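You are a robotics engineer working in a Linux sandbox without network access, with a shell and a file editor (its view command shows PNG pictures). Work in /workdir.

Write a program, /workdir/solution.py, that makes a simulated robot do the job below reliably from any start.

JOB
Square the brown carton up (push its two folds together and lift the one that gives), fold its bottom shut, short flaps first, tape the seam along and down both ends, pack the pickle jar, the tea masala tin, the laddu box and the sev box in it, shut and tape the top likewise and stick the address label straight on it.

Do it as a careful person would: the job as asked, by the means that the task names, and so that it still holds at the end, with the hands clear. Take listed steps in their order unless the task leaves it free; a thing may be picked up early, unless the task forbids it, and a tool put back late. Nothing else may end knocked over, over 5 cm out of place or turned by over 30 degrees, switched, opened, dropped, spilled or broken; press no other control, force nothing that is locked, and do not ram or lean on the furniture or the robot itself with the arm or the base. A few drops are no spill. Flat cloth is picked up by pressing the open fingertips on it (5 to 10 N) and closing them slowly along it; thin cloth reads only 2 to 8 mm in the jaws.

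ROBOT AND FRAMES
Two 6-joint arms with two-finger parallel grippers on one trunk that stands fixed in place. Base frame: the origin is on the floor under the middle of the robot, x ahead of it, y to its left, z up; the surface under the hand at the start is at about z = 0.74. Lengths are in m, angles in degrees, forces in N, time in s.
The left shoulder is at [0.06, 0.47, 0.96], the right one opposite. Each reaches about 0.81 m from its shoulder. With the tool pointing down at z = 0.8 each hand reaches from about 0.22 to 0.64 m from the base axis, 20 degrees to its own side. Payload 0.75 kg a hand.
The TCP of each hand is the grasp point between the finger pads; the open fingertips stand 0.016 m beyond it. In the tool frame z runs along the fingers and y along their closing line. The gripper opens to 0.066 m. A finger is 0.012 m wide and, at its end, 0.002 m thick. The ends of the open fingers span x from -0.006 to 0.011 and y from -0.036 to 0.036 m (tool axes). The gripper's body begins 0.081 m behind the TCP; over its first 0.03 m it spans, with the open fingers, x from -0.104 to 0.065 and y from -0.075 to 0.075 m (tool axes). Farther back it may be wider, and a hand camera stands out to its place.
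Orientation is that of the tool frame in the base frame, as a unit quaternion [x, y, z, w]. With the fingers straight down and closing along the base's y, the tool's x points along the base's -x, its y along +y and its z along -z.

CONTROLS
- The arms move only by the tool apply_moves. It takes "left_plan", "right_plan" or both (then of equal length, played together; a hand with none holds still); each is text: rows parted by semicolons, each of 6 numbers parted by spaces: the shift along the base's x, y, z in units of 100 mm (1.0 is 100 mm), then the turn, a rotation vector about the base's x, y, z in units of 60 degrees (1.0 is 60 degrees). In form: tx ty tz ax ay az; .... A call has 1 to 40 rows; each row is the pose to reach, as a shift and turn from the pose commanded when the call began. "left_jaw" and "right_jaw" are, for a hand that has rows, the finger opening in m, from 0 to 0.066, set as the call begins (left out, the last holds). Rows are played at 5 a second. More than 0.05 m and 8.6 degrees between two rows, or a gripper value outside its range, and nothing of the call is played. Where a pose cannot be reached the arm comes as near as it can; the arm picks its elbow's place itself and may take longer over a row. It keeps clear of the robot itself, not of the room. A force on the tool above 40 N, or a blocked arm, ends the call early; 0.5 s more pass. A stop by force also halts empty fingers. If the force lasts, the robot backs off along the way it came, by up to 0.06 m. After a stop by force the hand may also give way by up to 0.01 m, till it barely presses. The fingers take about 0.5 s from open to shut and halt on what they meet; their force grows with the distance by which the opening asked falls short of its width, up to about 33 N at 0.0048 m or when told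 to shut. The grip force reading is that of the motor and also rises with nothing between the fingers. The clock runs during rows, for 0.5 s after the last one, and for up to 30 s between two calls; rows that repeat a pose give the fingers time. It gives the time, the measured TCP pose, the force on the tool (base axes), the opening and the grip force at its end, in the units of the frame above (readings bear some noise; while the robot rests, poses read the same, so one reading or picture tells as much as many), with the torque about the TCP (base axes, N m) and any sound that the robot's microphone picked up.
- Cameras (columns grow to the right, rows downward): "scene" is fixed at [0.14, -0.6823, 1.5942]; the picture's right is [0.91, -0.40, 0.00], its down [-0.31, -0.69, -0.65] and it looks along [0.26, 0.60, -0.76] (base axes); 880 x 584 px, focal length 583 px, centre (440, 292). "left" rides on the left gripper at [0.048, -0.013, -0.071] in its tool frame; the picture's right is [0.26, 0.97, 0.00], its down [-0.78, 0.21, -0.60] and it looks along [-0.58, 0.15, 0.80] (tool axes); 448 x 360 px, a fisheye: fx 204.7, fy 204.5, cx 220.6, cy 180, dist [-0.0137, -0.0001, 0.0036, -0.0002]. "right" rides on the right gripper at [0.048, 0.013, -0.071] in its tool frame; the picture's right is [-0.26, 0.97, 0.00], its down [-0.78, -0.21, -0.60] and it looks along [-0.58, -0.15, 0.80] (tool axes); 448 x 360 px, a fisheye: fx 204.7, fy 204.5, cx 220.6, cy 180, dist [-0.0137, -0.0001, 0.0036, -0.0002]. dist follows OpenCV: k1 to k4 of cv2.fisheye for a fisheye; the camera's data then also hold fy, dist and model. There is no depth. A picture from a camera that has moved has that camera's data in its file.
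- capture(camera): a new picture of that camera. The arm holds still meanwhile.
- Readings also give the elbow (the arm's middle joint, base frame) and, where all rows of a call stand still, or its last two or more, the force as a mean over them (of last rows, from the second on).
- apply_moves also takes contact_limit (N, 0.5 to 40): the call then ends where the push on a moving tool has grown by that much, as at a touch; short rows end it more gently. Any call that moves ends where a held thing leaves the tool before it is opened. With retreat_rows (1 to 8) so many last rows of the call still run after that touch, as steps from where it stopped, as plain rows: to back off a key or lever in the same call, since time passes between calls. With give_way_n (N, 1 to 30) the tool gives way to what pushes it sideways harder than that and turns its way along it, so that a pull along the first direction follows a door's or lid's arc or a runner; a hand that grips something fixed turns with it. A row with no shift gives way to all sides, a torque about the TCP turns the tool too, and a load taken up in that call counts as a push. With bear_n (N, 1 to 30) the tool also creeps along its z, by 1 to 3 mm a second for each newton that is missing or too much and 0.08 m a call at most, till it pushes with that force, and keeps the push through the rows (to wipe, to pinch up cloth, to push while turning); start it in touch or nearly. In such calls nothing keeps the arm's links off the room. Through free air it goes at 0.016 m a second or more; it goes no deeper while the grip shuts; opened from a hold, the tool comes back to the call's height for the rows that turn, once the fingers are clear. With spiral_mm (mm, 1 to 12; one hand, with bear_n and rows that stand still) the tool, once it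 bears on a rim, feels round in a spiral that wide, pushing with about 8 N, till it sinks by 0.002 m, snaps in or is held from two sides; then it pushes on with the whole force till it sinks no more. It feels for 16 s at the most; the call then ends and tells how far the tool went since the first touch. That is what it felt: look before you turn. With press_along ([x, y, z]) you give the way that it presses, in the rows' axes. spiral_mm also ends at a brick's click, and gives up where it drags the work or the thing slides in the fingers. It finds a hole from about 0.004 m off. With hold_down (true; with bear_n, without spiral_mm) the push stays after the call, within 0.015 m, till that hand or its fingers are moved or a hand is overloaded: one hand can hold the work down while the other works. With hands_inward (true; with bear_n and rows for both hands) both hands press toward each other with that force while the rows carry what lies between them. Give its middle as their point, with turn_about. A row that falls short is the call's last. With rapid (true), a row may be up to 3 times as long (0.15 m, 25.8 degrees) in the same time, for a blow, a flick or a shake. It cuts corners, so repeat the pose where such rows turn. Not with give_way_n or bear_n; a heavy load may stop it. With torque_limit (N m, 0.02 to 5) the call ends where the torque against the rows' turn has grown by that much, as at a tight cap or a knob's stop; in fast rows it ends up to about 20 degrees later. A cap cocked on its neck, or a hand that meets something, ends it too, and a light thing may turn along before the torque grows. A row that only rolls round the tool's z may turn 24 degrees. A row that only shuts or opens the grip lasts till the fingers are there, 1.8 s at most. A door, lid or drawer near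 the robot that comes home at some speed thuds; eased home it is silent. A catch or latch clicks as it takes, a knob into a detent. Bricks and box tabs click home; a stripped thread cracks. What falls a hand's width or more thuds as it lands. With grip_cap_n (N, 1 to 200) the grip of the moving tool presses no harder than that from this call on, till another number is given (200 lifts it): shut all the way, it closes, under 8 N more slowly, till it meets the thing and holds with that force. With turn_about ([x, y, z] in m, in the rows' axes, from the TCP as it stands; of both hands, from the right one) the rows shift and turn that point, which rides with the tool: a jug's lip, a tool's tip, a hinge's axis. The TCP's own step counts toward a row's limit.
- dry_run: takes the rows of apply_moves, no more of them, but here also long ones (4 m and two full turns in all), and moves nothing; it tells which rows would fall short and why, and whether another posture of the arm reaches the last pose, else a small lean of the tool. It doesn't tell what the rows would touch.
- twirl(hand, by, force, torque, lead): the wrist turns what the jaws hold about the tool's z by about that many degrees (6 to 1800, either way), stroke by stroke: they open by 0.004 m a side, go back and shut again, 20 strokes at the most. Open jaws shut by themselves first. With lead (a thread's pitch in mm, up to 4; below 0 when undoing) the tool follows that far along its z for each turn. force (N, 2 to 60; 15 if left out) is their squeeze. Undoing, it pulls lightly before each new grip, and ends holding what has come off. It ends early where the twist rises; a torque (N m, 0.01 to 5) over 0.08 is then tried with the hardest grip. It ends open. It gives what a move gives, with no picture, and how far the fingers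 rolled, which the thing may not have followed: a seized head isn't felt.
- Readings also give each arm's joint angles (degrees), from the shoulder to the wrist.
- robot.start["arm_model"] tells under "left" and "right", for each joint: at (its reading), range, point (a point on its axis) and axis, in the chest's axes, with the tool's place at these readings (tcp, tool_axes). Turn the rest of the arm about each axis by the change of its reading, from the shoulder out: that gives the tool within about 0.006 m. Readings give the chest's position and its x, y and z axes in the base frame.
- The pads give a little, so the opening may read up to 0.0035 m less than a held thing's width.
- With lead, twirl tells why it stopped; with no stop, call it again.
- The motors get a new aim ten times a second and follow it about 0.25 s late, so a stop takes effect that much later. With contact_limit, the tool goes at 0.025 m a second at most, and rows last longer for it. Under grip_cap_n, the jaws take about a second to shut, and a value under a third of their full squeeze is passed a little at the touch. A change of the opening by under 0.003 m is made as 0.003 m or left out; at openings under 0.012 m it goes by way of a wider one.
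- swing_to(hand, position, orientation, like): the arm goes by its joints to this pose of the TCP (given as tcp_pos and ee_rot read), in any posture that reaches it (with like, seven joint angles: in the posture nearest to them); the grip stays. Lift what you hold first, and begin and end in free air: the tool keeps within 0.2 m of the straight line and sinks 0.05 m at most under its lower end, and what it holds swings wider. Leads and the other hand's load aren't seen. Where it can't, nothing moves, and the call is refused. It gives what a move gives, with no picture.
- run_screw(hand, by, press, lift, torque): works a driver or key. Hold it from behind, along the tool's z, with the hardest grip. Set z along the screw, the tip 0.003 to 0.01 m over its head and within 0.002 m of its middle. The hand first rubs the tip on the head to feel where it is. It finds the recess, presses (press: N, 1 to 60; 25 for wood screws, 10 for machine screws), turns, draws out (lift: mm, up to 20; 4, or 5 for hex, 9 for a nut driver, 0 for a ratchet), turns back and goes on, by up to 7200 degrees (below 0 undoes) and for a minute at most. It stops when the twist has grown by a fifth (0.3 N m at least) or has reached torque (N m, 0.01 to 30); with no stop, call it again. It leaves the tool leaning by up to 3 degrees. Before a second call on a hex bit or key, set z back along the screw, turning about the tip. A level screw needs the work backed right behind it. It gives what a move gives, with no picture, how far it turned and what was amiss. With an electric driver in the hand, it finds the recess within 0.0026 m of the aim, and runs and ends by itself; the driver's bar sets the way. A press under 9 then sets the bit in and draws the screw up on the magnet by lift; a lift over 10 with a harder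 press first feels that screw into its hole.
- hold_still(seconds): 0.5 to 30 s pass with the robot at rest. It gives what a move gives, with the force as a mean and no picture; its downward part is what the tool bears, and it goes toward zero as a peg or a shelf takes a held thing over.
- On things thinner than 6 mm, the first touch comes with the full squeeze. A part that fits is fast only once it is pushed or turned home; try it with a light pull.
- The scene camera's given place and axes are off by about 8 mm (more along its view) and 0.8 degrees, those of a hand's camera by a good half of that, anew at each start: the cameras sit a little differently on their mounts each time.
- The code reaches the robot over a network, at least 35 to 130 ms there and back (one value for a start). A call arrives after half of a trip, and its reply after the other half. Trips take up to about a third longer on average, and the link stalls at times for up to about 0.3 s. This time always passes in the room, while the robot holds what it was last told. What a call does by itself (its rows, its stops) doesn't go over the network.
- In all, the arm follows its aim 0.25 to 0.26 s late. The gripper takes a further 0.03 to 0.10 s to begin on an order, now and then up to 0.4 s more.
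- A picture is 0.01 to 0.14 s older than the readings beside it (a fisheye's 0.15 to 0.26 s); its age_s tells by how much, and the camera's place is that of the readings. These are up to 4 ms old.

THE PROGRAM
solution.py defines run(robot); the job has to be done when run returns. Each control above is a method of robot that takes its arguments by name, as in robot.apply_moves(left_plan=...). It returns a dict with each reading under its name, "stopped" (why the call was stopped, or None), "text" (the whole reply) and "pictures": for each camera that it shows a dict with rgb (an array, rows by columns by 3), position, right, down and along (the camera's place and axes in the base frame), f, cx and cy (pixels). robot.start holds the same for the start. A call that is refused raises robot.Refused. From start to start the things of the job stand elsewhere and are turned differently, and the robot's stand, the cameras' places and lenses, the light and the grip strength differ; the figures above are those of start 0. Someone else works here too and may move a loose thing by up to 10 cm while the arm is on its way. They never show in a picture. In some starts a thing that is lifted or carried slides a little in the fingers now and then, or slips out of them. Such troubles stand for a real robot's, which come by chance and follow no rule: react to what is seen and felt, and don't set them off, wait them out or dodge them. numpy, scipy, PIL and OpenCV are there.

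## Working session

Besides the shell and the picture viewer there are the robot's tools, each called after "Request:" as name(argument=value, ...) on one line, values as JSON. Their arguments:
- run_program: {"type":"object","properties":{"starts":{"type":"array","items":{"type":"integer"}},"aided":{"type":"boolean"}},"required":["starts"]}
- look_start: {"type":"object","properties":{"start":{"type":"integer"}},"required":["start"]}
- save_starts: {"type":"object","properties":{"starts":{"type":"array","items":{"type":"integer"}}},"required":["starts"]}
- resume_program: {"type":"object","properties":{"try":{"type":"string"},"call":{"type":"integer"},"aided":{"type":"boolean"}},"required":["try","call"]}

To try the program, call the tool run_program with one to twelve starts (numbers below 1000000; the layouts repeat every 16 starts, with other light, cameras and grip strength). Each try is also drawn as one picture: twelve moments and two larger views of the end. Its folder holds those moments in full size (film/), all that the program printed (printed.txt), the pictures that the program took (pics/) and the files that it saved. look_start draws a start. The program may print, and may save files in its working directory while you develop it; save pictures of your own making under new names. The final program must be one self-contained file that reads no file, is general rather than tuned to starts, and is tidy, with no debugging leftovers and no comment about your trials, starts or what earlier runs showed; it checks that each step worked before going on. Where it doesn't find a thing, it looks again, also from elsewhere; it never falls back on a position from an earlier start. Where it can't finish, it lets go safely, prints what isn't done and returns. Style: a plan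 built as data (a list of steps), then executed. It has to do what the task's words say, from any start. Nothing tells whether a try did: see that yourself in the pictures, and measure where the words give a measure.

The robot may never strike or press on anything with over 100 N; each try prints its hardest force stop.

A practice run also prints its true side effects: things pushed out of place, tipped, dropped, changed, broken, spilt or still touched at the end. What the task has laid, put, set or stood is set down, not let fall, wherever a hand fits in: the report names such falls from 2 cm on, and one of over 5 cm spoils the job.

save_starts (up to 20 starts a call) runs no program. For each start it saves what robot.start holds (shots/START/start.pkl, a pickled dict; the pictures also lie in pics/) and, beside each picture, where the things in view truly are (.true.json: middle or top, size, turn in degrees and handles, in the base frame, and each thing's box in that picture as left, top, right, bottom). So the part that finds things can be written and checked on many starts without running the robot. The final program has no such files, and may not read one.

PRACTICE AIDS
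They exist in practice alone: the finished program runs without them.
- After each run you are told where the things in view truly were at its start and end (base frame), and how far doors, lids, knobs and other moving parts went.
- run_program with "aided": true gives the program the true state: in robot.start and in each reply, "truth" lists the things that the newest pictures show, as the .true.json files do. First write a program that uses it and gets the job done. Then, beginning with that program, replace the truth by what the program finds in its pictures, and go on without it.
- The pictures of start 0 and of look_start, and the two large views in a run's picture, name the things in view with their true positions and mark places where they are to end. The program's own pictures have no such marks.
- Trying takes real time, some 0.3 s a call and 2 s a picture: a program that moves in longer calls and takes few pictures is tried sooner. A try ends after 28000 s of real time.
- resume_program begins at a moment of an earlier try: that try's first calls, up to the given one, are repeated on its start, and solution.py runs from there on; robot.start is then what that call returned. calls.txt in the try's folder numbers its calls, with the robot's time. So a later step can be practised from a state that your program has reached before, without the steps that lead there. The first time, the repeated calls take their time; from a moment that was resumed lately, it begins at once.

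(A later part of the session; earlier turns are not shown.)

```bash
cd /workdir; cat src/a_base.py src/b_arm.py src/c_rig.py
```

```text
"""Squares up a flat carton, tapes its bottom, packs it, tapes its top and labels it."""
from collections import namedtuple
from contextlib import suppress
from functools import cached_property
from itertools import product

import cv2
import numpy as np
from scipy import ndimage
from scipy.optimize import least_squares
from scipy.spatial.transform import Rotation

TABLE = 0.74
X, Y, Z = np.eye(3)
HANDS = ("left", "right")


class Failure(Exception):
    """Something did not work."""


class Slipped(Failure):
    """A held thing has left the hand."""


# ---------------------------------------------------------------- geometry

def vec(*values):
    return np.array(values, float)


def unit(v):
    return np.asarray(v, float) / np.linalg.norm(v)


def cos_sin(degrees):
    return np.cos(np.radians(degrees)), np.sin(np.radians(degrees))


def ramp(value, low, high):
    return np.clip((value - low) / (high - low), 0, 1)


def rotation(vector):
    return cv2.Rodrigues(np.array(vector, float))[0]


def turn(axis, degrees):
    return rotation(unit(axis) * np.radians(degrees))


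def rotvec(matrix):
    return Rotation.from_matrix(matrix).as_rotvec()


def wrap(degrees, period=360.0):
    return (degrees + period / 2) % period - period / 2


def heading(v):
    return np.degrees(np.arctan2(v[1], v[0]))


class Pose:
    """A rigid frame: origin p and axes R (columns)."""

    def __init__(self, p=(0, 0, 0), R=None):
        self.p = np.array(p, float)
        self.R = np.eye(3) if R is None else np.array(R, float)

    def __matmul__(self, other):
        if isinstance(other, Pose):
            return Pose(self.p + self.R @ other.p, self.R @ other.R)
        return np.asarray(other, float) @ self.R.T + self.p

    def inv(self):
        return Pose(-self.R.T @ self.p, self.R.T)

    def shifted(self, by):
        return Pose(self.p + by, self.R)

    def ahead(self, distance):
        return Pose(self.p + distance * self.R[:, 2], self.R)

    def turned(self, axis, degrees, about=None):
        about = self.p if about is None else about
        R = turn(axis, degrees)
        return Pose(about + R @ (self.p - about), R @ self.R)

    def nudged(self, six):
        return Pose(self.p + six[:3], rotation(six[3:6]) @ self.R)

    def to(self, other):
        return np.r_[other.p - self.p, rotvec(other.R @ self.R.T)]

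    def gap(self, other):
        six = self.to(other)
        return np.linalg.norm(six[:3]), np.degrees(np.linalg.norm(six[3:]))


def flat_pose(x, y, yaw, z=TABLE):
    return Pose((x, y, z), turn(Z, yaw))


def tool(point, along, closing):
    """The tool frame at a point, its fingers along one direction and closing along another."""
    z = unit(along)
    y = unit(closing - np.dot(closing, z) * z)
    return Pose(point, np.column_stack([np.cross(y, z), y, z]))


class Solid:
    """A block, its edges along z rounded or not, and the colour by which it is known in pictures."""

    SQUARE = np.array([(1, 1), (-1, 1), (-1, -1), (1, -1)])
    CIRCLE = 1.008 * np.column_stack(cos_sin(np.arange(9, 360, 18)))

    def __init__(self, pose, half, rounding=0.0, colour=None):
        self.pose, self.half, self.rounding, self.colour = pose, np.array(half, float), rounding, colour

    def placed(self, pose):
        return Solid(pose @ self.pose, self.half, self.rounding, self.colour)

    def ring(self):
        """The corners of its cross-section."""
        corners = (self.half[:2] - self.rounding) * self.SQUARE
        return np.repeat(corners, 5, 0) + self.rounding * self.CIRCLE if self.rounding else corners

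    def corners(self):
        ring = self.ring()
        return self.pose @ np.column_stack([np.tile(ring, (2, 1)), np.repeat([-self.half[2], self.half[2]], len(ring))])

    def distance(self, points):
        out = np.abs((points - self.pose.p) @ self.pose.R) - self.half
        if self.rounding:
            out[..., :2] = np.linalg.norm(np.maximum(out[..., :2] + self.rounding, 0), axis=-1, keepdims=True) * (1, 0) - self.rounding
        return np.linalg.norm(np.maximum(out, 0), axis=-1) + np.minimum(out.max(-1), 0)

    def range(self, eye, rays):
        """How far each ray from the eye runs till it meets the solid."""
        half = self.half - self.rounding * vec(0.15, 0.15, 0)
        start, along = self.pose.inv() @ eye, rays @ self.pose.R + 1e-12
        crossings = np.stack([-half - start, half - start])[:, None] / along
        enter, leave = crossings.min(0).max(-1), crossings.max(0).min(-1)
        return np.where((enter < leave) & (enter > 0), enter, np.inf)

    def outline(self, eye, pitch):
        """Marks, in the solid's own frame, along the edges that bound it as it is seen from the eye."""
        ring, height, eye = self.ring(), self.half[2], self.pose.inv() @ eye
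        sides = np.roll(ring, -1, 0) - ring
        facing = ((eye[:2] - ring) * sides[:, ::-1]) @ (1, -1) > 0
        edges = [(vec(*corner, end * height), vec(*side, 0)) for end in (-1, 1)
                 for corner, side, seen in zip(ring, sides, facing) if seen != (end * eye[2] > height)]
        edges += [(vec(*corner, -height), 2 * height * Z) for corner in ring[facing != np.roll(facing, 1)]]
        marks = []
        for start, run in edges:
            length = np.linalg.norm(run)
            count = int(length / pitch + 1) if length > 0.005 else 0
            marks += [(point, run / length, -point) for point in start + np.outer(np.arange(count) + 0.5, run) / max(count, 1)]
        return np.array(marks).reshape(-1, 3, 3)


def block(middle, size, colour=None):
    return Solid(Pose(middle), np.array(size) / 2, colour=colour)


def drum(middle, radius, height, colour=None):
    return Solid(Pose(middle), (radius, radius, height / 2), radius, colour)


# ---------------------------------------------------------------- cameras

class View:
    """A picture with its lens and the pose of its camera."""

    def __init__(self, picture):
        self.rgb = np.asarray(picture["rgb"])
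        axes = np.column_stack([picture["right"], picture["down"], picture["along"]])
        self.pose = Pose(picture["position"], Rotation.from_matrix(axes).as_matrix())
        self.focal = vec(picture["f"], picture.get("fy", picture["f"]))
        self.centre = vec(picture["cx"], picture["cy"]) - 0.5
        self.dist = np.asarray(picture["dist"]) if picture.get("model") == "fisheye" else None
        rim = cv2.morphologyEx((self.rgb.max(2) < 14).astype(np.uint8), cv2.MORPH_OPEN, np.ones((9, 9), np.uint8))
        self.hidden = cv2.dilate(np.pad(rim[1:-1, 1:-1], 1, constant_values=1), np.ones((7, 7), np.uint8))
        self.evidences = {}

    @cached_property
    def colours(self):
        return colour_maps(self.rgb)

    @cached_property
    def murk(self):
        """Where the picture is too dark to tell card from anything else."""
        level = cv2.dilate(cv2.blur(self.rgb.max(2), (3, 3)), np.ones((7, 7), np.uint8))
        return (level < 0.4 * np.percentile(level[self.hidden == 0], 60)).astype(np.float32)

    def evidence(self, colour):
        """At half size: above 0 where the picture has that colour, below it where not, and about 0 where it is hidden."""
        if colour not in self.evidences:
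            likeness = self.colours[colour]
            if colour in ("pink", "blue", "white"):
                likeness = np.maximum(likeness, filled(likeness > 0.4))
            unknown = (self.hidden > 0) | (self.rgb.min(2) > 250) & (likeness < 0.24)
            full = np.where(unknown, -0.1, np.clip(2.5 * likeness - 0.7, -0.7, 1)).astype(np.float32)
            self.evidences[colour] = cv2.resize(full, None, fx=0.5, fy=0.5, interpolation=cv2.INTER_AREA)
        return self.evidences[colour]

    def shows(self, pixels):
        return sample(self.hidden, pixels) == 0

    def hide(self, balls):
        """Marks the part of the picture that balls (x, y, z and radius) cover as hidden."""
        for *middle, radius in balls:
            ray = middle - self.pose.p
            distance = np.linalg.norm(ray)
            if distance > 1.2 * radius and ray @ self.pose.R[:, 2] > 0:
                across = tool(middle, ray, np.cross(ray, vec(0.36, 0.48, 0.8)))
                rim = across @ np.column_stack([Solid.CIRCLE * radius / np.sqrt(1 - (radius / distance) ** 2), np.zeros(20)])
                cv2.fillPoly(self.hidden, [np.clip(self.project(rim), -3e3, 3e3).round().astype(np.int32)], 1)

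    def _bend(self, angle):
        return angle * (1 + sum(k * angle ** (2 * i + 2) for i, k in enumerate(self.dist)))

    def project(self, points, pose=None):
        q = (pose or self.pose).inv() @ points
        if self.dist is None:
            return q[..., :2] / np.maximum(q[..., 2:], 1e-3) * self.focal + self.centre
        r = np.maximum(np.linalg.norm(q[..., :2], axis=-1, keepdims=True), 1e-9)
        angle = np.minimum(np.arctan2(r, q[..., 2:]), 1.7)
        return q[..., :2] / r * self._bend(angle) * self.focal + self.centre

    def rays(self, pixels):
        m = (np.asarray(pixels, float) - self.centre) / self.focal
        if self.dist is None:
            d = np.concatenate([m, np.ones_like(m[..., :1])], -1)
        else:
            r = np.maximum(np.linalg.norm(m, axis=-1, keepdims=True), 1e-9)
            angle = r.copy()
            for _ in range(5):
                angle += r - self._bend(angle)
            d = np.concatenate([m / r * np.sin(angle), np.cos(angle)], -1)
        return (d / np.linalg.norm(d, axis=-1, keepdims=True)) @ self.pose.R.T

    def on_level(self, pixels, z):
        d = self.rays(pixels)
        return self.pose.p + d * (z - self.pose.p[2]) / np.minimum(d[..., 2:], -1e-3)


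# ---------------------------------------------------------------- arms

UPPER_ARM, FOREARM, HAND_LENGTH = vec(0.05955, 0, 0.3), 0.3, 0.1997
JOINT_RANGE = np.array([[-175, 175], [-104, 70], [2, 178], [-175, 175], [-105, 126], [-175, 175]], float)
TOOL_AXES = np.column_stack([-Z, Y, X])
SIDE = {"left": 1.0, "right": -1.0}
HAND_CORNERS = np.array([(x, y, z) for x in (-0.104, 0.065) for y in (-0.075, 0.075) for z in (-0.081, -0.16)]
                        + [(0, -0.036, 0.016), (0, 0.036, 0.016)])


def other(hand):
    return HANDS[1 - HANDS.index(hand)]


def shoulder(hand):
    return vec(0.06, 0.47 * SIDE[hand], 0.96)


def chain(hand, q):
    """The points and axes of the six joints, and the tool's pose, at joint angles q."""
    s = -SIDE[hand]
    R = turn(Z, s * q[0])
    axes = [s * Z, R[:, 1], R[:, 1]]
    R = R @ turn(Y, q[1])
    elbow = shoulder(hand) + R @ UPPER_ARM
    R = R @ turn(Y, q[2] - 90)
    wrist = elbow + FOREARM * R[:, 0]
    axes.append(s * R[:, 0])
    R = R @ turn(X, s * q[3])
    axes.append(R[:, 1])
    R = R @ turn(Y, q[4]) @ turn(X, s * q[5])
    axes.append(s * R[:, 0])
    points = np.array([shoulder(hand)] * 2 + [elbow] + [wrist] * 3)
    return points, np.array(axes), Pose(wrist + HAND_LENGTH * R[:, 0], R @ TOOL_AXES)


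def joints_for(hand, pose):
    """Joint angles for a tool pose, with the wrist bent forward, and the reach to spare."""
    s = -SIDE[hand]
    d = pose.p - HAND_LENGTH * pose.R[:, 2] - shoulder(hand)
    upper = np.linalg.norm(UPPER_ARM)
    spare = upper + FOREARM - np.linalg.norm(d)
    span = min(np.linalg.norm(d), upper + FOREARM - 1e-6)
    lean = np.degrees(np.arctan2(UPPER_ARM[0], UPPER_ARM[2]))
    rise = np.degrees(np.arctan2(d[2], np.hypot(d[0], d[1])))
    at_shoulder = np.degrees(np.arccos((upper ** 2 + span ** 2 - FOREARM ** 2) / (2 * upper * span)))
    at_elbow = np.degrees(np.arccos((upper ** 2 + FOREARM ** 2 - span ** 2) / (2 * upper * FOREARM)))
    arm = [s * heading(d), 90 - rise - at_shoulder - lean, 180 - at_elbow + lean]
    W = (turn(Z, heading(d)) @ turn(Y, arm[1] + arm[2] - 90)).T @ pose.R @ TOOL_AXES.T
    roll, twist = np.degrees(np.arctan2(W[1, 0], -W[2, 0])), np.degrees(np.arctan2(W[0, 1], W[0, 2]))
    bend = np.degrees(np.arccos(np.clip(W[0, 0], -1, 1)))
    return vec(*arm, s * roll, bend, s * twist), spare


def jacobian(hand, q, point=None):
    """How a point of the tool shifts and turns per degree of each joint."""
    points, axes, pose = chain(hand, q)
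    return np.radians(np.c_[np.cross(axes, (pose.p if point is None else point) - points), axes].T)


class ArmErrors:
    """What lies between an arm's readings and the truth: the joints' zeros and the camera's seat."""

    SPREAD = np.r_[1.5, 0.4, 0.6, 3.0, 3.0, 4.0, [0.004] * 3, [0.008] * 3]

    def __init__(self, hand, values=None):
        self.hand = hand
        self.values = np.zeros(12) if values is None else values

    def true_pose(self, read, q):
        return chain(self.hand, q + self.values[:6])[2] @ chain(self.hand, q)[2].inv() @ read

    def read_pose(self, pose, q):
        return chain(self.hand, q - self.values[:6])[2] @ chain(self.hand, q)[2].inv() @ pose

    def true_camera(self, read, q):
        nominal = chain(self.hand, q)[2]
        return chain(self.hand, q + self.values[:6])[2] @ (nominal.inv() @ read).nudged(self.values[6:])


# ---------------------------------------------------------------- room to move

FINGER_BALLS = [(0.002, 0.001, 0.012, 0.005)] + [
    (side * x, y, z, radius) for side in (-1, 1) for x, y, z, radius in
    ((0.005, 0.004, 0.0, 0.006), (0.01, 0.007, -0.017, 0.009), (0.016, 0.011, -0.04, 0.012), (0.014, 0.012, -0.063, 0.014))]
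BODY_BALLS = ([(x, y, -0.098, 0.018) for x in (-0.012, 0.012) for y in (-0.058, -0.03, 0, 0.03, 0.058)]
              + [(0, y, -0.087, 0.011) for y in (-0.069, 0.069)]
              + [(0, 0, -0.125, 0.035), (0, 0, -0.16, 0.037), (0, 0, -0.2, 0.044)] + [(-0.045, 0, -0.125, 0.02)]
              + [(-0.081, y, z, 0.023) for y in (-0.008, 0.008) for z in (-0.104, -0.135)])
BEHIND_FINGERS = len(BODY_BALLS) + 11


def hand_balls(hand, width):
    """Balls (x, y, z and radius, in the tool's frame) that cover a hand; those of the fingers come first."""
    fingers = [(x, side * (y + width / 2), z, radius) for side in (-1, 1) for x, y, z, radius in FINGER_BALLS]
    return np.array(fingers + BODY_BALLS + [(0.05, -0.013 * SIDE[hand], z, 0.017) for z in (-0.083, -0.1)])


def arm_balls(hand, q, on_tool):
    points, _, pose = chain(hand, q)
    links = [(*(points[0] + t * (points[2] - points[0])), 0.045) for t in (0.6, 0.8, 1.0)]
    links += [(*(points[2] + t * (points[3] - points[2])), 0.036) for t in np.arange(1, 7) / 7]
    return np.r_[np.c_[pose @ on_tool[:, :3], on_tool[:, 3]], links]


def apart(a, b):
    """The least gap between two sets of balls, or between each pair of two series of sets."""
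    gaps = np.linalg.norm(a[..., :, None, :3] - b[..., None, :, :3], axis=-1) - a[..., :, None, 3] - b[..., None, :, 3]
    return gaps.min((-1, -2))


def friction_band(q):
    """How far each joint's order must lead its angle, in degrees, to move it backward and forward."""
    lever = (np.linalg.norm(UPPER_ARM) * np.sin(np.radians(q[1] + 11.2)) + FOREARM * np.sin(np.radians(q[1] + q[2]))) / 0.55
    half = vec(0.25, 0.4 + 1.0 * lever, 0.55, 0.22, 0.3, 0.2)
< truncated lines 364-383 >
...(1.04, 2.0, 0.2))],
                       "trunk": [block((-0.1, 0, 0.63), (0.55, 1.4, 0.41))],
                       "leaflet": [block((0.1, 0, 0.15), (0.2, 0.5, 0.34)).placed(Pose((0.61, 0, TABLE), turn(Y, 30)))]}
        for hand in HANDS:
            self.sync(hand)

    def read(self, hand):
        return Pose(self.state[hand + "_tcp_pos"], Rotation.from_quat(self.state[hand + "_ee_rot"]).as_matrix())

    def joints(self, hand):
        return np.delete(np.array(self.state[hand + "_joint angles"], float), 2)

    def width(self, hand):
        return self.state[hand + "_width"]

    def force(self, hand):
        return np.array(self.state[hand + "_ft_force"], float)

    def pose(self, hand):
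        """Where the tool truly is."""
        return self.errors[hand].true_pose(self.read(hand), self.joints(hand))

    def true_joints(self, hand):
        return self.wish[hand] + self.errors[hand].values[:6]

    def goal(self, hand):
        """Where the tool was last told to be."""
        return chain(hand, self.true_joints(hand))[2]

    def sync(self, hand):
        """Takes the arm's present place as the one it was told, so that the next move makes up for the rest."""
        self.wish[hand] = joints_for(hand, self.read(hand))[0]
        self.aim[hand] = chain(hand, self.wish[hand] + self.lead[hand])[2]

    def move(self, left=None, right=None, speed=0.12, spin=35.0, jaws=None, rest=0, by_joints=False, free=True,
             **options):
        """Takes the hands through waypoints in step with each other.

        free names the hands that end in free air (True: all that move)."""
        ways = {hand: [way] if isinstance(way, Pose) else list(way)
                for hand, way in zip(HANDS, (left, right)) if way is not None}
        free = list(ways) if free is True else free or ()
        for hand in jaws or ():
            ways.setdefault(hand, [self.goal(hand)])
        count = max(len(way) for way in ways.values())
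        ways = {hand: [self.goal(hand)] + way + [way[-1]] * (count - len(way)) for hand, way in ways.items()}
        rows = self._orders(self._paced(ways, min(speed / 5, 0.04), min(spin / 5, 7.0), by_joints))
        rows += [rows[-1]] * rest
        options.update({hand + "_jaw": float(np.clip(width, 0, 0.066)) for hand, width in (jaws or {}).items()})
        size = int(np.ceil(len(rows) / np.ceil(len(rows) / 40)))
        for first in range(0, len(rows), size):
            self._play(rows[first:first + size], options)
        LOG('   mv', self.robot.n, *[(h[0], (self.goal(h).to(self.pose(h)) * np.repeat([1000, 57.3], 3)).round(0).astype(int).tolist(), self.force(h).round(0).astype(int).tolist()) for h in ways])
        for hand in free:
            self.sync(hand)

    def wait(self, seconds):
        self.state = self.robot.hold_still(seconds=seconds)

    def balls(self, hand, angles=None, width=None):
        """The balls that cover an arm and its load at each of a series of true joint angles."""
        angles = [self.true_joints(hand)] if angles is None else angles
        on_tool = np.r_[self.load[hand], hand_balls(hand, self.width(hand) if width is None else width)]
        return np.array([arm_balls(hand, q, on_tool) for q in angles])

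    def gaps(self, balls, touch=(), ignore=()):
        """For each set of balls, its least gap to the things in the room. Fingers and load may touch some of them."""
        least = np.full(len(balls), 1.0)
        for name, solids in self.solids.items():
            part = balls[:, -BEHIND_FINGERS:] if name in touch else balls
            for solid in solids if name not in ignore else ():
                least = np.minimum(least, (solid.distance(part[..., :3]) - part[..., 3]).min(1))
        return least

    def leeway(self, hand, angles):
        """How many degrees true joint angles, and their readings, keep from the joints' limits."""
        both = np.array([angles, angles - self.errors[hand].values[:6]])
        return min((both - JOINT_RANGE[:, 0]).min(), (JOINT_RANGE[:, 1] - both).min())

    def ease(self, hand, poses):
        """The joint angles along poses, and how far they keep from all limits, reckoned as a length."""
        angles, spare = (np.array(part) for part in zip(*(joints_for(hand, pose) for pose in poses)))
        limits = min(self.leeway(hand, angles) - 2, angles[:, 4].min() - 15, 60 - np.abs(np.diff(angles, axis=0)).max(initial=0))
        return angles, min(spare.min() - 0.004, 0.002 * limits)

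    def sweep(self, hand, leg):
        return self.balls(hand, self.ease(hand, leg.poses)[0], leg.width)

    def room(self, hand, legs, beside=None):
        """The least gap that an arm keeps along legs: to things, to its own limits and to the balls beside it."""
        least = AMPLE
        for leg in legs:
            angles, slack = self.ease(hand, leg.poses)
            if slack < 0:
                return slack - 0.1
            balls = self.balls(hand, angles, leg.width)
            least = min(least, slack, self.gaps(balls, leg.touch, leg.ignore).min())
            if beside is not None:
                least = min(least, apart(balls[:, None], beside).min() - 0.012)
        return least - 0.002 * np.abs(angles[:, [3, 5]]).max() / 90

    def ranked(self, hand, options, legs, cost=None, beside=None):
        """A hand's options with their worth, best first. legs(hand, *option) gives the way that one stands for."""
        worths = [self.room(hand, legs(hand, *option), beside) - (cost(*option) if cost else 0) for option in options]
        return [(worths[i], options[i]) for i in np.argsort(worths)[::-1]]

    def choose(self, hand, options, legs, cost=None, beside=None):
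        """The option that leaves a hand most room, beside the other arm as it stands or as given."""
        beside = self.balls(other(hand)) if beside is None else beside
        worth, option = self.ranked(hand, list(options), legs, cost, beside)[0]
        LOG('  choose', caller(), hand, round(worth, 4), option, explain(self, hand, legs(hand, *option), beside))
        if worth + (cost(*option) if cost else 0) < CRAMPED:
            raise Failure(f"the {hand} hand has no room")
        return option

    def best_pair(self, options, legs, cost=None):
        """The most room that both hands can have, also between them on their last legs, and the options that give it."""
        options = options if isinstance(options, dict) else dict.fromkeys(HANDS, list(options))
        best = [[(worth, option, self.sweep(hand, legs(hand, *option)[-1]))
                 for worth, option in self.ranked(hand, list(options[hand]), legs, cost)[:30]] for hand in HANDS]

        def least(a, b):
            return min(a[0], b[0], apart(a[2], b[2]).min() - 0.012)
        pair = max(product(*best), key=lambda pair: least(*pair) + 0.1 * (pair[0][0] + pair[1][0]))
        LOG('  choose', caller(), round(least(*pair), 4), [(round(p[0], 4), p[1], explain(self, h, legs(h, *p[1]))) for h, p in zip(HANDS, pair)])
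        return least(*pair), {hand: choice[1] for hand, choice in zip(HANDS, pair)}

    def choose_pair(self, options, legs, cost=None):
        room, pair = self.best_pair(options, legs, cost)
        if room < CRAMPED:
            raise Failure("the hands have no room")
        return pair

    def back_off(self, *hands):
        """Takes hands a short way out of what they are at: backward and upward, as far as there is room for that."""
        def legs(hand, *direction):
            return [Leg([self.goal(hand).shifted(distance * unit(direction)) for distance in (0.02, 0.045)], self.width(hand))]
        ways = {}
        for hand in hands:
            usual = unit(Z - self.goal(hand).R[:, 2])
            directions = [tuple(usual)] + [way for way in product((-1, 0, 1), (-1, 0, 1), (0, 0.5, 1.5)) if any(way)]
            best = self.ranked(hand, directions, legs, lambda *way: -0.01 * unit(way) @ usual, self.balls(other(hand)))[0][1]
            ways[hand] = legs(hand, *best)[0].poses[-1]
        self.move(**ways, speed=0.1)

    def travel(self, left=None, right=None, jaws=None, speed=0.25, spin=42.0, rest=0):
        """Takes the hands through free air to poses, round whatever stands in the way."""
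        targets = {hand: pose for hand, pose in zip(HANDS, (left, right)) if pose is not None}
        widths = {hand: (jaws or {}).get(hand, self.width(hand)) for hand in HANDS}
        ends = {hand: (self.true_joints(hand), joints_for(hand, targets[hand])[0] if hand in targets
                       else self.true_joints(hand)) for hand in HANDS}
        for margin in (0.022, 0.01):
            for routes in self._routes(ends, widths, margin):
                LOG('  narrow route') if margin < 0.02 else None
                ways = {hand: [chain(hand, q)[2] for q in routes[hand][1:]] for hand in targets}
                return self.move(**ways, jaws=jaws, speed=speed * min(1, 60 * margin), spin=spin, rest=rest, by_joints=True)
        raise Failure("there is no free way for the " + " and ".join(targets) + " arm")

    def _routes(self, ends, widths, margin):
        """Series of joint angles from start to end for both arms that keep clear of everything."""
        dice = np.random.default_rng(0)

        def sweep(hand, route):
            share = np.linspace(0, 1, 13)[:, None]
            return self.balls(hand, np.concatenate([a + share * (b - a) for a, b in zip(route, route[1:])]), widths[hand])

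        def clear(gaps, *sweeps):
            strides = sum(np.linalg.norm(np.diff(balls[:, -BEHIND_FINGERS - 1], axis=0), axis=1) for balls in sweeps)
            gain = 5.5 * margin * np.r_[0, np.cumsum(strides)]
            first, last = (min(0.7 * gap, gap - 0.003) for gap in gaps[[0, -1]])
            return (gaps >= np.minimum(np.minimum(first + gain, last + gain[-1] - gain), margin)).all()

        def detours(hand):
            start, end = ends[hand]
            yield [start, start + (end - start) / 3, end + (start - end) / 3, end]
            if np.abs(end - start).max() > 1.0:
                for size in np.linspace(0.03, 0.25, 150):
                    vias = []
                    for q, far in ((start, end), (end, start)):
                        pose = chain(hand, q + dice.uniform(0, 0.3) * (far - q) * dice.integers(2))[2]
                        pose = pose.shifted(size * (dice.normal(size=3) * 0.4 + Z * dice.random())).ahead(-size * dice.random())
                        angles, slack = self.ease(hand, [pose])
                        vias += [angles[0]] if slack > 0.004 else []
                    if len(vias) == 2:
                        yield [start, *vias, end]

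        found = {hand: [] for hand in HANDS}
        sources = {hand: detours(hand) for hand in HANDS}
        for _ in range(150):
            for hand in HANDS:
                route = next(sources[hand], None)
                balls = None if route is None else sweep(hand, route)
                if route is not None and clear(self.gaps(balls), balls):
                    found[hand].append((route, balls))
                    for partner, others in found[other(hand)][:6]:
                        if clear(apart(balls, others) - 0.015, balls, others):
                            yield {hand: route, other(hand): partner}

    def _paced(self, ways, stride, swing, by_joints):
        """True joint angles at even paces along the ways."""
        dense = {hand: [way[0]] for hand, way in ways.items()}
        for hand, way in ways.items():
            q = self.true_joints(hand)
            for b in way[1:]:
                start, q = q, joints_for(hand, b)[0]
                parts = np.linspace(0, 1, 25)[1:] if by_joints else [1.0]
                dense[hand] += [chain(hand, start + t * (q - start))[2] if t < 1 else b for t in parts]
        costs = np.max([[max(a.gap(b)[0] / stride, a.gap(b)[1] / swing, 1e-6) for a, b in zip(way, way[1:])]
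                        for way in dense.values()], axis=0)
        clock = np.r_[0, np.cumsum(costs)]
        ticks = np.linspace(0, clock[-1], int(np.ceil(clock[-1])) + 1)[1:]
        paces = {hand: [self.true_joints(hand)] for hand in ways}
        for place in np.interp(ticks, clock, np.arange(len(clock))):
            for hand, way in dense.items():
                i = min(int(place), len(way) - 2)
                pose = way[i].nudged((place - i) * way[i].to(way[i + 1]))
                q, spare = joints_for(hand, pose)
                if spare < 0.001 or self.leeway(hand, q) < 0 or np.abs(q - paces[hand][-1]).max() > 45:
                    LOG('   path', hand, q.round(0), round(spare, 4))
                    raise Failure(f"the {hand} arm can't follow its path")
                paces[hand].append(q)
        return paces

    def _orders(self, paces):
        """Rows of (pose to order, angles wished, lead), with each joint led by what its friction takes."""
        rows = [{hand: (self.aim[hand], self.wish[hand], self.lead[hand]) for hand in paces}]
        for k in range(1, len(next(iter(paces.values())))):
            row = {}
            for hand, angles in paces.items():
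                wish = angles[k] - self.errors[hand].values[:6]
                lead = np.clip(rows[-1][hand][2] + 4 * (angles[k] - angles[k - 1]), *friction_band(wish))
                row[hand] = (chain(hand, wish + lead)[2], wish, lead)
            last = rows[-1]
            parts = int(np.max([np.array(last[hand][0].gap(row[hand][0])) / (0.048, 8.3) for hand in row])) + 1
            rows += [{hand: (last[hand][0].nudged(t * last[hand][0].to(row[hand][0])), *row[hand][1:]) for hand in row}
                     for t in np.arange(1, parts + 1) / parts]
        return rows[1:]

    def _play(self, rows, options):
        scale = np.repeat([10.0, 3 / np.pi], 3)
        plans = {hand + "_plan": ";".join(" ".join(f"{v:.5f}" for v in self.aim[hand].to(row[hand][0]) * scale)
                                          for row in rows) for hand in rows[0]}
        self.state = self.robot.apply_moves(**plans, **options)
        stopped = self.state["stopped"] or ("out of reach" if "out of reach" in self.state["text"] else None)
        for hand, last in rows[-1].items():
            self.aim[hand], self.wish[hand], self.lead[hand] = last
            if stopped:
                self.lead[hand] = np.zeros(6)
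                self.sync(hand)
        if stopped:
            raise (Slipped if "left the tool" in stopped else Failure)("a move was " + stopped.split(";")[0])

    def view(self, camera):
        view = View(self.robot.capture(camera=camera)["pictures"][camera])
        if camera in HANDS:
            view.read, view.joints = view.pose, self.joints(camera)
            view.pose = self.errors[camera].true_camera(view.read, view.joints)
        for hand in HANDS:
            q = self.joints(hand) + self.errors[hand].values[:6]
            view.hide(arm_balls(hand, q, hand_balls(hand, self.width(hand))) + (0, 0, 0, 0.004))
        return view
```

```bash
cd /workdir; sed -n 108,111p src/b_arm.py; sed -n 1,22p src/c_rig.py; cat src/f_carton.py src/g_things.py
```

```text
def apart(a, b):
    """The least gap between two sets of balls, or between each pair of two series of sets."""
    gaps = np.linalg.norm(a[..., :, None, :3] - b[..., None, :, :3], axis=-1) - a[..., :, None, 3] - b[..., None, :, 3]
    return gaps.min((-1, -2))


def friction_band(q):
    """How far each joint's order must lead its angle, in degrees, to move it backward and forward."""
    lever = (np.linalg.norm(UPPER_ARM) * np.sin(np.radians(q[1] + 11.2)) + FOREARM * np.sin(np.radians(q[1] + q[2]))) / 0.55
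    half = vec(0.25, 0.4 + 1.0 * lever, 0.55, 0.22, 0.3, 0.2)
    middle = vec(0, -0.6 * lever, 0, 0, 0, 0)
    return middle - half, middle + half


AMPLE, CRAMPED = 0.02, -0.008

# A part of a hand's way: its poses, the opening of its jaws, the things its fingers may meet and those left out of account.
Leg = namedtuple("Leg", "poses width touch ignore", defaults=[(), ()])


class Rig:
    """Moves the two arms along paths given in true coordinates, and takes pictures."""

    def __init__(self, robot):
        self.robot = robot
        self.state = robot.start


# ---------------------------------------------------------------- the erected carton

WALLS = ("near", "far", "left", "right")
FLAPS = tuple(wall + " flap" for wall in WALLS)
PANELS = WALLS + FLAPS + tuple(wall + " foot" for wall in WALLS)
HINGES = vec(0.048, 0.048, 0.044, 0.044)
PANEL_HALVES = np.array([(span / 2 + BOARD / 2, BOARD / 2, hinge) for span, hinge in zip((LENGTH, LENGTH, WIDTH, WIDTH), HINGES)]
                        + [(span / 2 - 0.003, BOARD / 2, FLAP / 2) for span in (LENGTH, LENGTH, WIDTH, WIDTH)] * 2)


class Carton(namedtuple("Carton", "x y yaw corner near far left right roll under lift", defaults=[0.0] * 7)):
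    """The carton on the table. Its x runs along it toward the robot's right, its z toward the end being worked on.

    corner is the angle between two walls (90: square); near, far, left and right are the angles of the flaps at the
    working end and under is that of the other four (90: shut). With a roll of 0 it stands, working end up; with
    one of 90 it lies, that end toward the robot."""

    def but(self, **changes):
        return self._replace(**changes)

    def toward(self, end, share):
        return Carton(*(np.array(self) + share * (np.array(end) - np.array(self))))

    def shut(self):
        return Carton(*self[:3], *[90.0] * 5, *self[8:])

    @property
    def is_shut(self):
        return self == self.shut()

    def flipped(self):
        """The same lying carton, reckoned from its other end."""
        return Carton(self.x, self.y, self.yaw, 180 - self.corner, *[self.under] * 4, self.roll + 180, 90.0)

    @cached_property
    def _panels(self):
        """The middles and axes of walls and flaps in the carton's frame; y points out of a panel's outer face."""
        c, s = cos_sin(self.corner)
        out = np.array([-Y, Y, (-s, c, 0), (s, -c, 0)])
        along = out[:, [1, 0, 2]] * (1, -1, 0)
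        walls = np.array([(-c * WIDTH, -s * WIDTH, 0), (c * WIDTH, s * WIDTH, 0), -X * LENGTH, X * LENGTH]) / 2 + out * BOARD / 2
        middles, axes = [walls], [np.stack([along, out, np.tile(Z, (4, 1))], 2)]
        for end, angles in ((Z, self[4:8]), (-Z, [self.under] * 4)):
            c, s = cos_sin(np.array(angles)[:, None])
            middles.append(walls + HINGES[:, None] * end + FLAP / 2 * (end * c - out * s))
            axes.append(np.stack([along * end[2], out * c + end * s, end * c - out * s], 2))
        return np.concatenate(middles), np.concatenate(axes)

    @cached_property
    def pose(self):
        R = turn(Z, self.yaw) @ turn(X, self.roll)
        middles, axes = self._panels
        lowest = (middles @ R[2] - (np.abs(R[2] @ axes) * PANEL_HALVES).sum(1)).min()
        return Pose((self.x, self.y, TABLE + self.lift - lowest), R)

    @property
    def top(self):
        """The frame in the middle of the working end, on the level of the long flaps' hinges."""
        return self.pose.ahead(HINGES[0])

    def panel(self, name):
        return self.pose @ Pose(*(part[PANELS.index(name)] for part in self._panels))

    def flap(self, wall, angle=None):
        """The frame on the hinge of a flap of the working end, z toward its free edge."""
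        return (self if angle is None else self.but(**{wall: angle})).panel(wall + " flap").ahead(-FLAP / 2)

    def solids(self):
        middles, axes = self._panels
        return [Solid(Pose(p, R), half, colour="card") for p, R, half in zip(self.pose @ middles, self.pose.R @ axes, PANEL_HALVES)]

    def points(self):
        """Points spread over all its panels."""
        grid = np.array(list(product(np.linspace(-1, 1, 7), [0], np.linspace(-1, 1, 4))))
        return np.concatenate([solid.pose @ (grid * solid.half) for solid in self.solids()])


def roam(views, carton):
    """The carton, shifted and turned to where it accounts for most of the pictures."""
    shifts = np.arange(-0.12, 0.121, 0.03)
    places = np.array(carton[:3]) + list(product(shifts, shifts, range(-45, 46, 15)))
    return max((Carton(*place, *carton[3:]) for place in places if place[0] < 0.56), key=lambda each: overlap(views, each.solids()))


def flap_angle(views, carton, wall, expected):
    """The angle of a flap that the pictures bear out best. Inside the carton's outline, only its free edge tells."""
    angles = np.arange(-75, 91, 3.0)
    solids = [carton.but(**{wall: angle}).solids() for angle in angles]
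    scores = np.array([overlap(views, each) for each in solids]) / 10 - 18 * ramp(np.abs(angles - expected), 5, 30)
    for i in np.flatnonzero(scores > scores.max() - 40):
        for view in views:
            for _, marks, _, _, weights in edge_finds(view, solids[i], 2.5, PANELS.index(wall + " flap")):
                scores[i] += np.nansum(np.minimum(4 * weights[marks[:, 2] > 0.034], 2) - 0.5)
    return angles[scores.argmax()]


def track_carton(views, guesses, rigid=False):
    """The carton as the pictures show it, starting from the likeliest of the guesses, and how well it fits."""
    steps = vec(0.02, 0.02, 8, 8, 20, 20, 20, 20)

    def varied(carton, values):
        return Carton(*values, *carton[len(values):])

    def search(guess):
        def score(values):
            carton = varied(guess, values)
            strain = np.abs((np.array(carton[:8]) - guess[:8]) / steps) @ (0, 0, 0, 4, 60, 60, 60, 60)
            return overlap(views, carton.solids()) - strain - 50 * max(max(carton[4:8]) - 92, 0)
        free = 3 if rigid or guess.is_shut else 4 if guess.roll else 8
        values, best = climb(score, np.r_[climb(score, guess[:3], steps[:3])[0], guess[3:free]], steps[:free])
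        return best, free, varied(guess, values)

    def refined(rough):
        values, quality = fit_edges(views, lambda values: varied(rough, values).solids(), rough[:min(free, 4)], steps[:min(free, 4)] / 3)
        return varied(rough, values), quality
    _, free, carton = max(search(guess) for guess in guesses)
    for _ in range(2 * (free == 8)):
        carton = refined(carton)[0]
        for wall in WALLS:
            carton = carton.but(**{wall: flap_angle(views, carton, wall, getattr(guesses[0], wall))})
    return refined(carton)


# ---------------------------------------------------------------- the other things

JAR, TIN, LADDU, SEV = GOODS = ("pickle jar", "tea masala tin", "laddu box", "sev box")
GUN, LABEL = "tape gun", "address label"
TRAY = TABLE + 0.004
LABEL_SIZE = vec(0.114, 0.076, 0.0006)

# The hand that looks after a thing, the height of its frame at rest, the turns it may have and its parts from the bottom up.
Thing = namedtuple("Thing", "hand level yaws parts")
THINGS = {
    JAR: Thing("left", TRAY + 0.036, [0], [drum((0, 0, 0), 0.026, 0.072), drum((0, 0, 0.029), 0.0225, 0.014, "red")]),
    TIN: Thing("left", TRAY + 0.035, [0], [drum((0, 0, 0), 0.028, 0.07), drum((0, 0, 0.03), 0.028, 0.01, "green")]),
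    LADDU: Thing("left", TRAY + 0.02, [0, 60, 120], [block((0, 0, 0), (0.05, 0.085, 0.04), "pink")]),
    SEV: Thing("left", TRAY + 0.0225, [0, 60, 120], [block((0, 0, 0), (0.045, 0.08, 0.045), "blue")]),
    GUN: Thing("right", TABLE + 0.029, [-30, -10, 10, 30], [
        block((-0.02, 0.008, 0), (0.066, 0.042, 0.052)), block((-0.11, 0.04, -0.027), (0.16, 0.06, 0.004)),
        Solid(Pose((-0.235, 0.034, -0.001), turn(Y, 90)), (0.014, 0.011, 0.065), 0.006, "red"),
        drum((-0.11, 0.0605, 0), 0.052, 0.048, "orange"), drum((-0.11, 0.0605, 0.0235), 0.0365, 0.002, "red")]),
    LABEL: Thing("right", TABLE + 0.075, [-30, -10, 10, 30], [
        block((-0.03, 0, -0.004), (0.008, 0.1, 0.006)), block((0.0275, 0, -0.038), (0.107, 0.117, 0.074), "slate"),
        block((0, 0, 0), LABEL_SIZE, "white")]),
}
ZONES = {"left": ((0.46, 0.33), (0.2, 0.26)), "right": ((0.48, -0.38), (0.26, 0.26))}


def parts_at(name, pose):
    return [part.placed(pose) for part in THINGS[name].parts]


def find_thing(views, name, near=None, reach=0.12):
    """Where a thing rests, within reach of a pose or anywhere on its side of the table, and how well it fits there."""
    thing = THINGS[name]

    def score(values):
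        return overlap(views, parts_at(name, flat_pose(*values, thing.level)))
    middle, half = (near.p, (reach, reach)) if near else ZONES[thing.hand]
    grid = product(*(middle[i] + np.arange(-half[i], half[i] + 0.001, 0.02) for i in (0, 1)),
                   thing.yaws if reach else [heading(near.R[:, 0])])
    rough = max((climb(score, start, (0.015, 0.015, 15)) for start in sorted(grid, key=score)[-4:]), key=lambda c: c[1])[0]
    values, quality = fit_edges(views, lambda values: parts_at(name, flat_pose(*values)), (*rough, thing.level),
                                vec(0.01, 0.01, 10, 0.003))
    return flat_pose(*values[:3], np.clip(values[3], thing.level - 0.007, thing.level + 0.005)), quality


def find_held(view, name, expected, pivot, spread):
    """The pose of a thing in the hand, given how far it may have shifted in its own axes and turned about a point of it."""
    def pose(values):
        return expected @ Pose(pivot).nudged(values) @ Pose(-pivot)
    rough = climb(lambda values: overlap([view], parts_at(name, pose(values))) - 3 * np.sum((values / spread) ** 2),
                  np.zeros(6), spread)[0]
    values, quality = fit_edges([view], lambda values: parts_at(name, pose(values)), rough, spread)
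    return pose(values), quality


def find_table_edge(views):
    """A point of the table's front edge and the direction from it across the table."""
    edge = []
    for view in views:
        table, points = from_above(view, view.colours["table"] * (1 - view.hidden), TABLE, (0.29, 0.0), (0.13, 0.4), 0.004)
        seen = from_above(view, 1.0 - view.hidden, TABLE, (0.29, 0.0), (0.13, 0.4), 0.004)[0] > 0.99
        for column, shown, line in zip(table.T > 0.5, seen.T, points.swapaxes(0, 1)):
            first = int(np.argmax(np.convolve(column, np.ones(5), "valid") == 5))
            if first > 3 and shown[first - 4:first].all():
                edge.append(line[first])
    if len(edge) < 20:
        return None
    edge = np.array(edge)
    lines = [Pose(point, turn(Z, yaw)) for point in edge[::4] for yaw in np.arange(-20, 20.1, 2)]
    return max(lines, key=lambda line: (np.abs((edge - line.p) @ line.R[:, 0]) < 0.005).sum())
```

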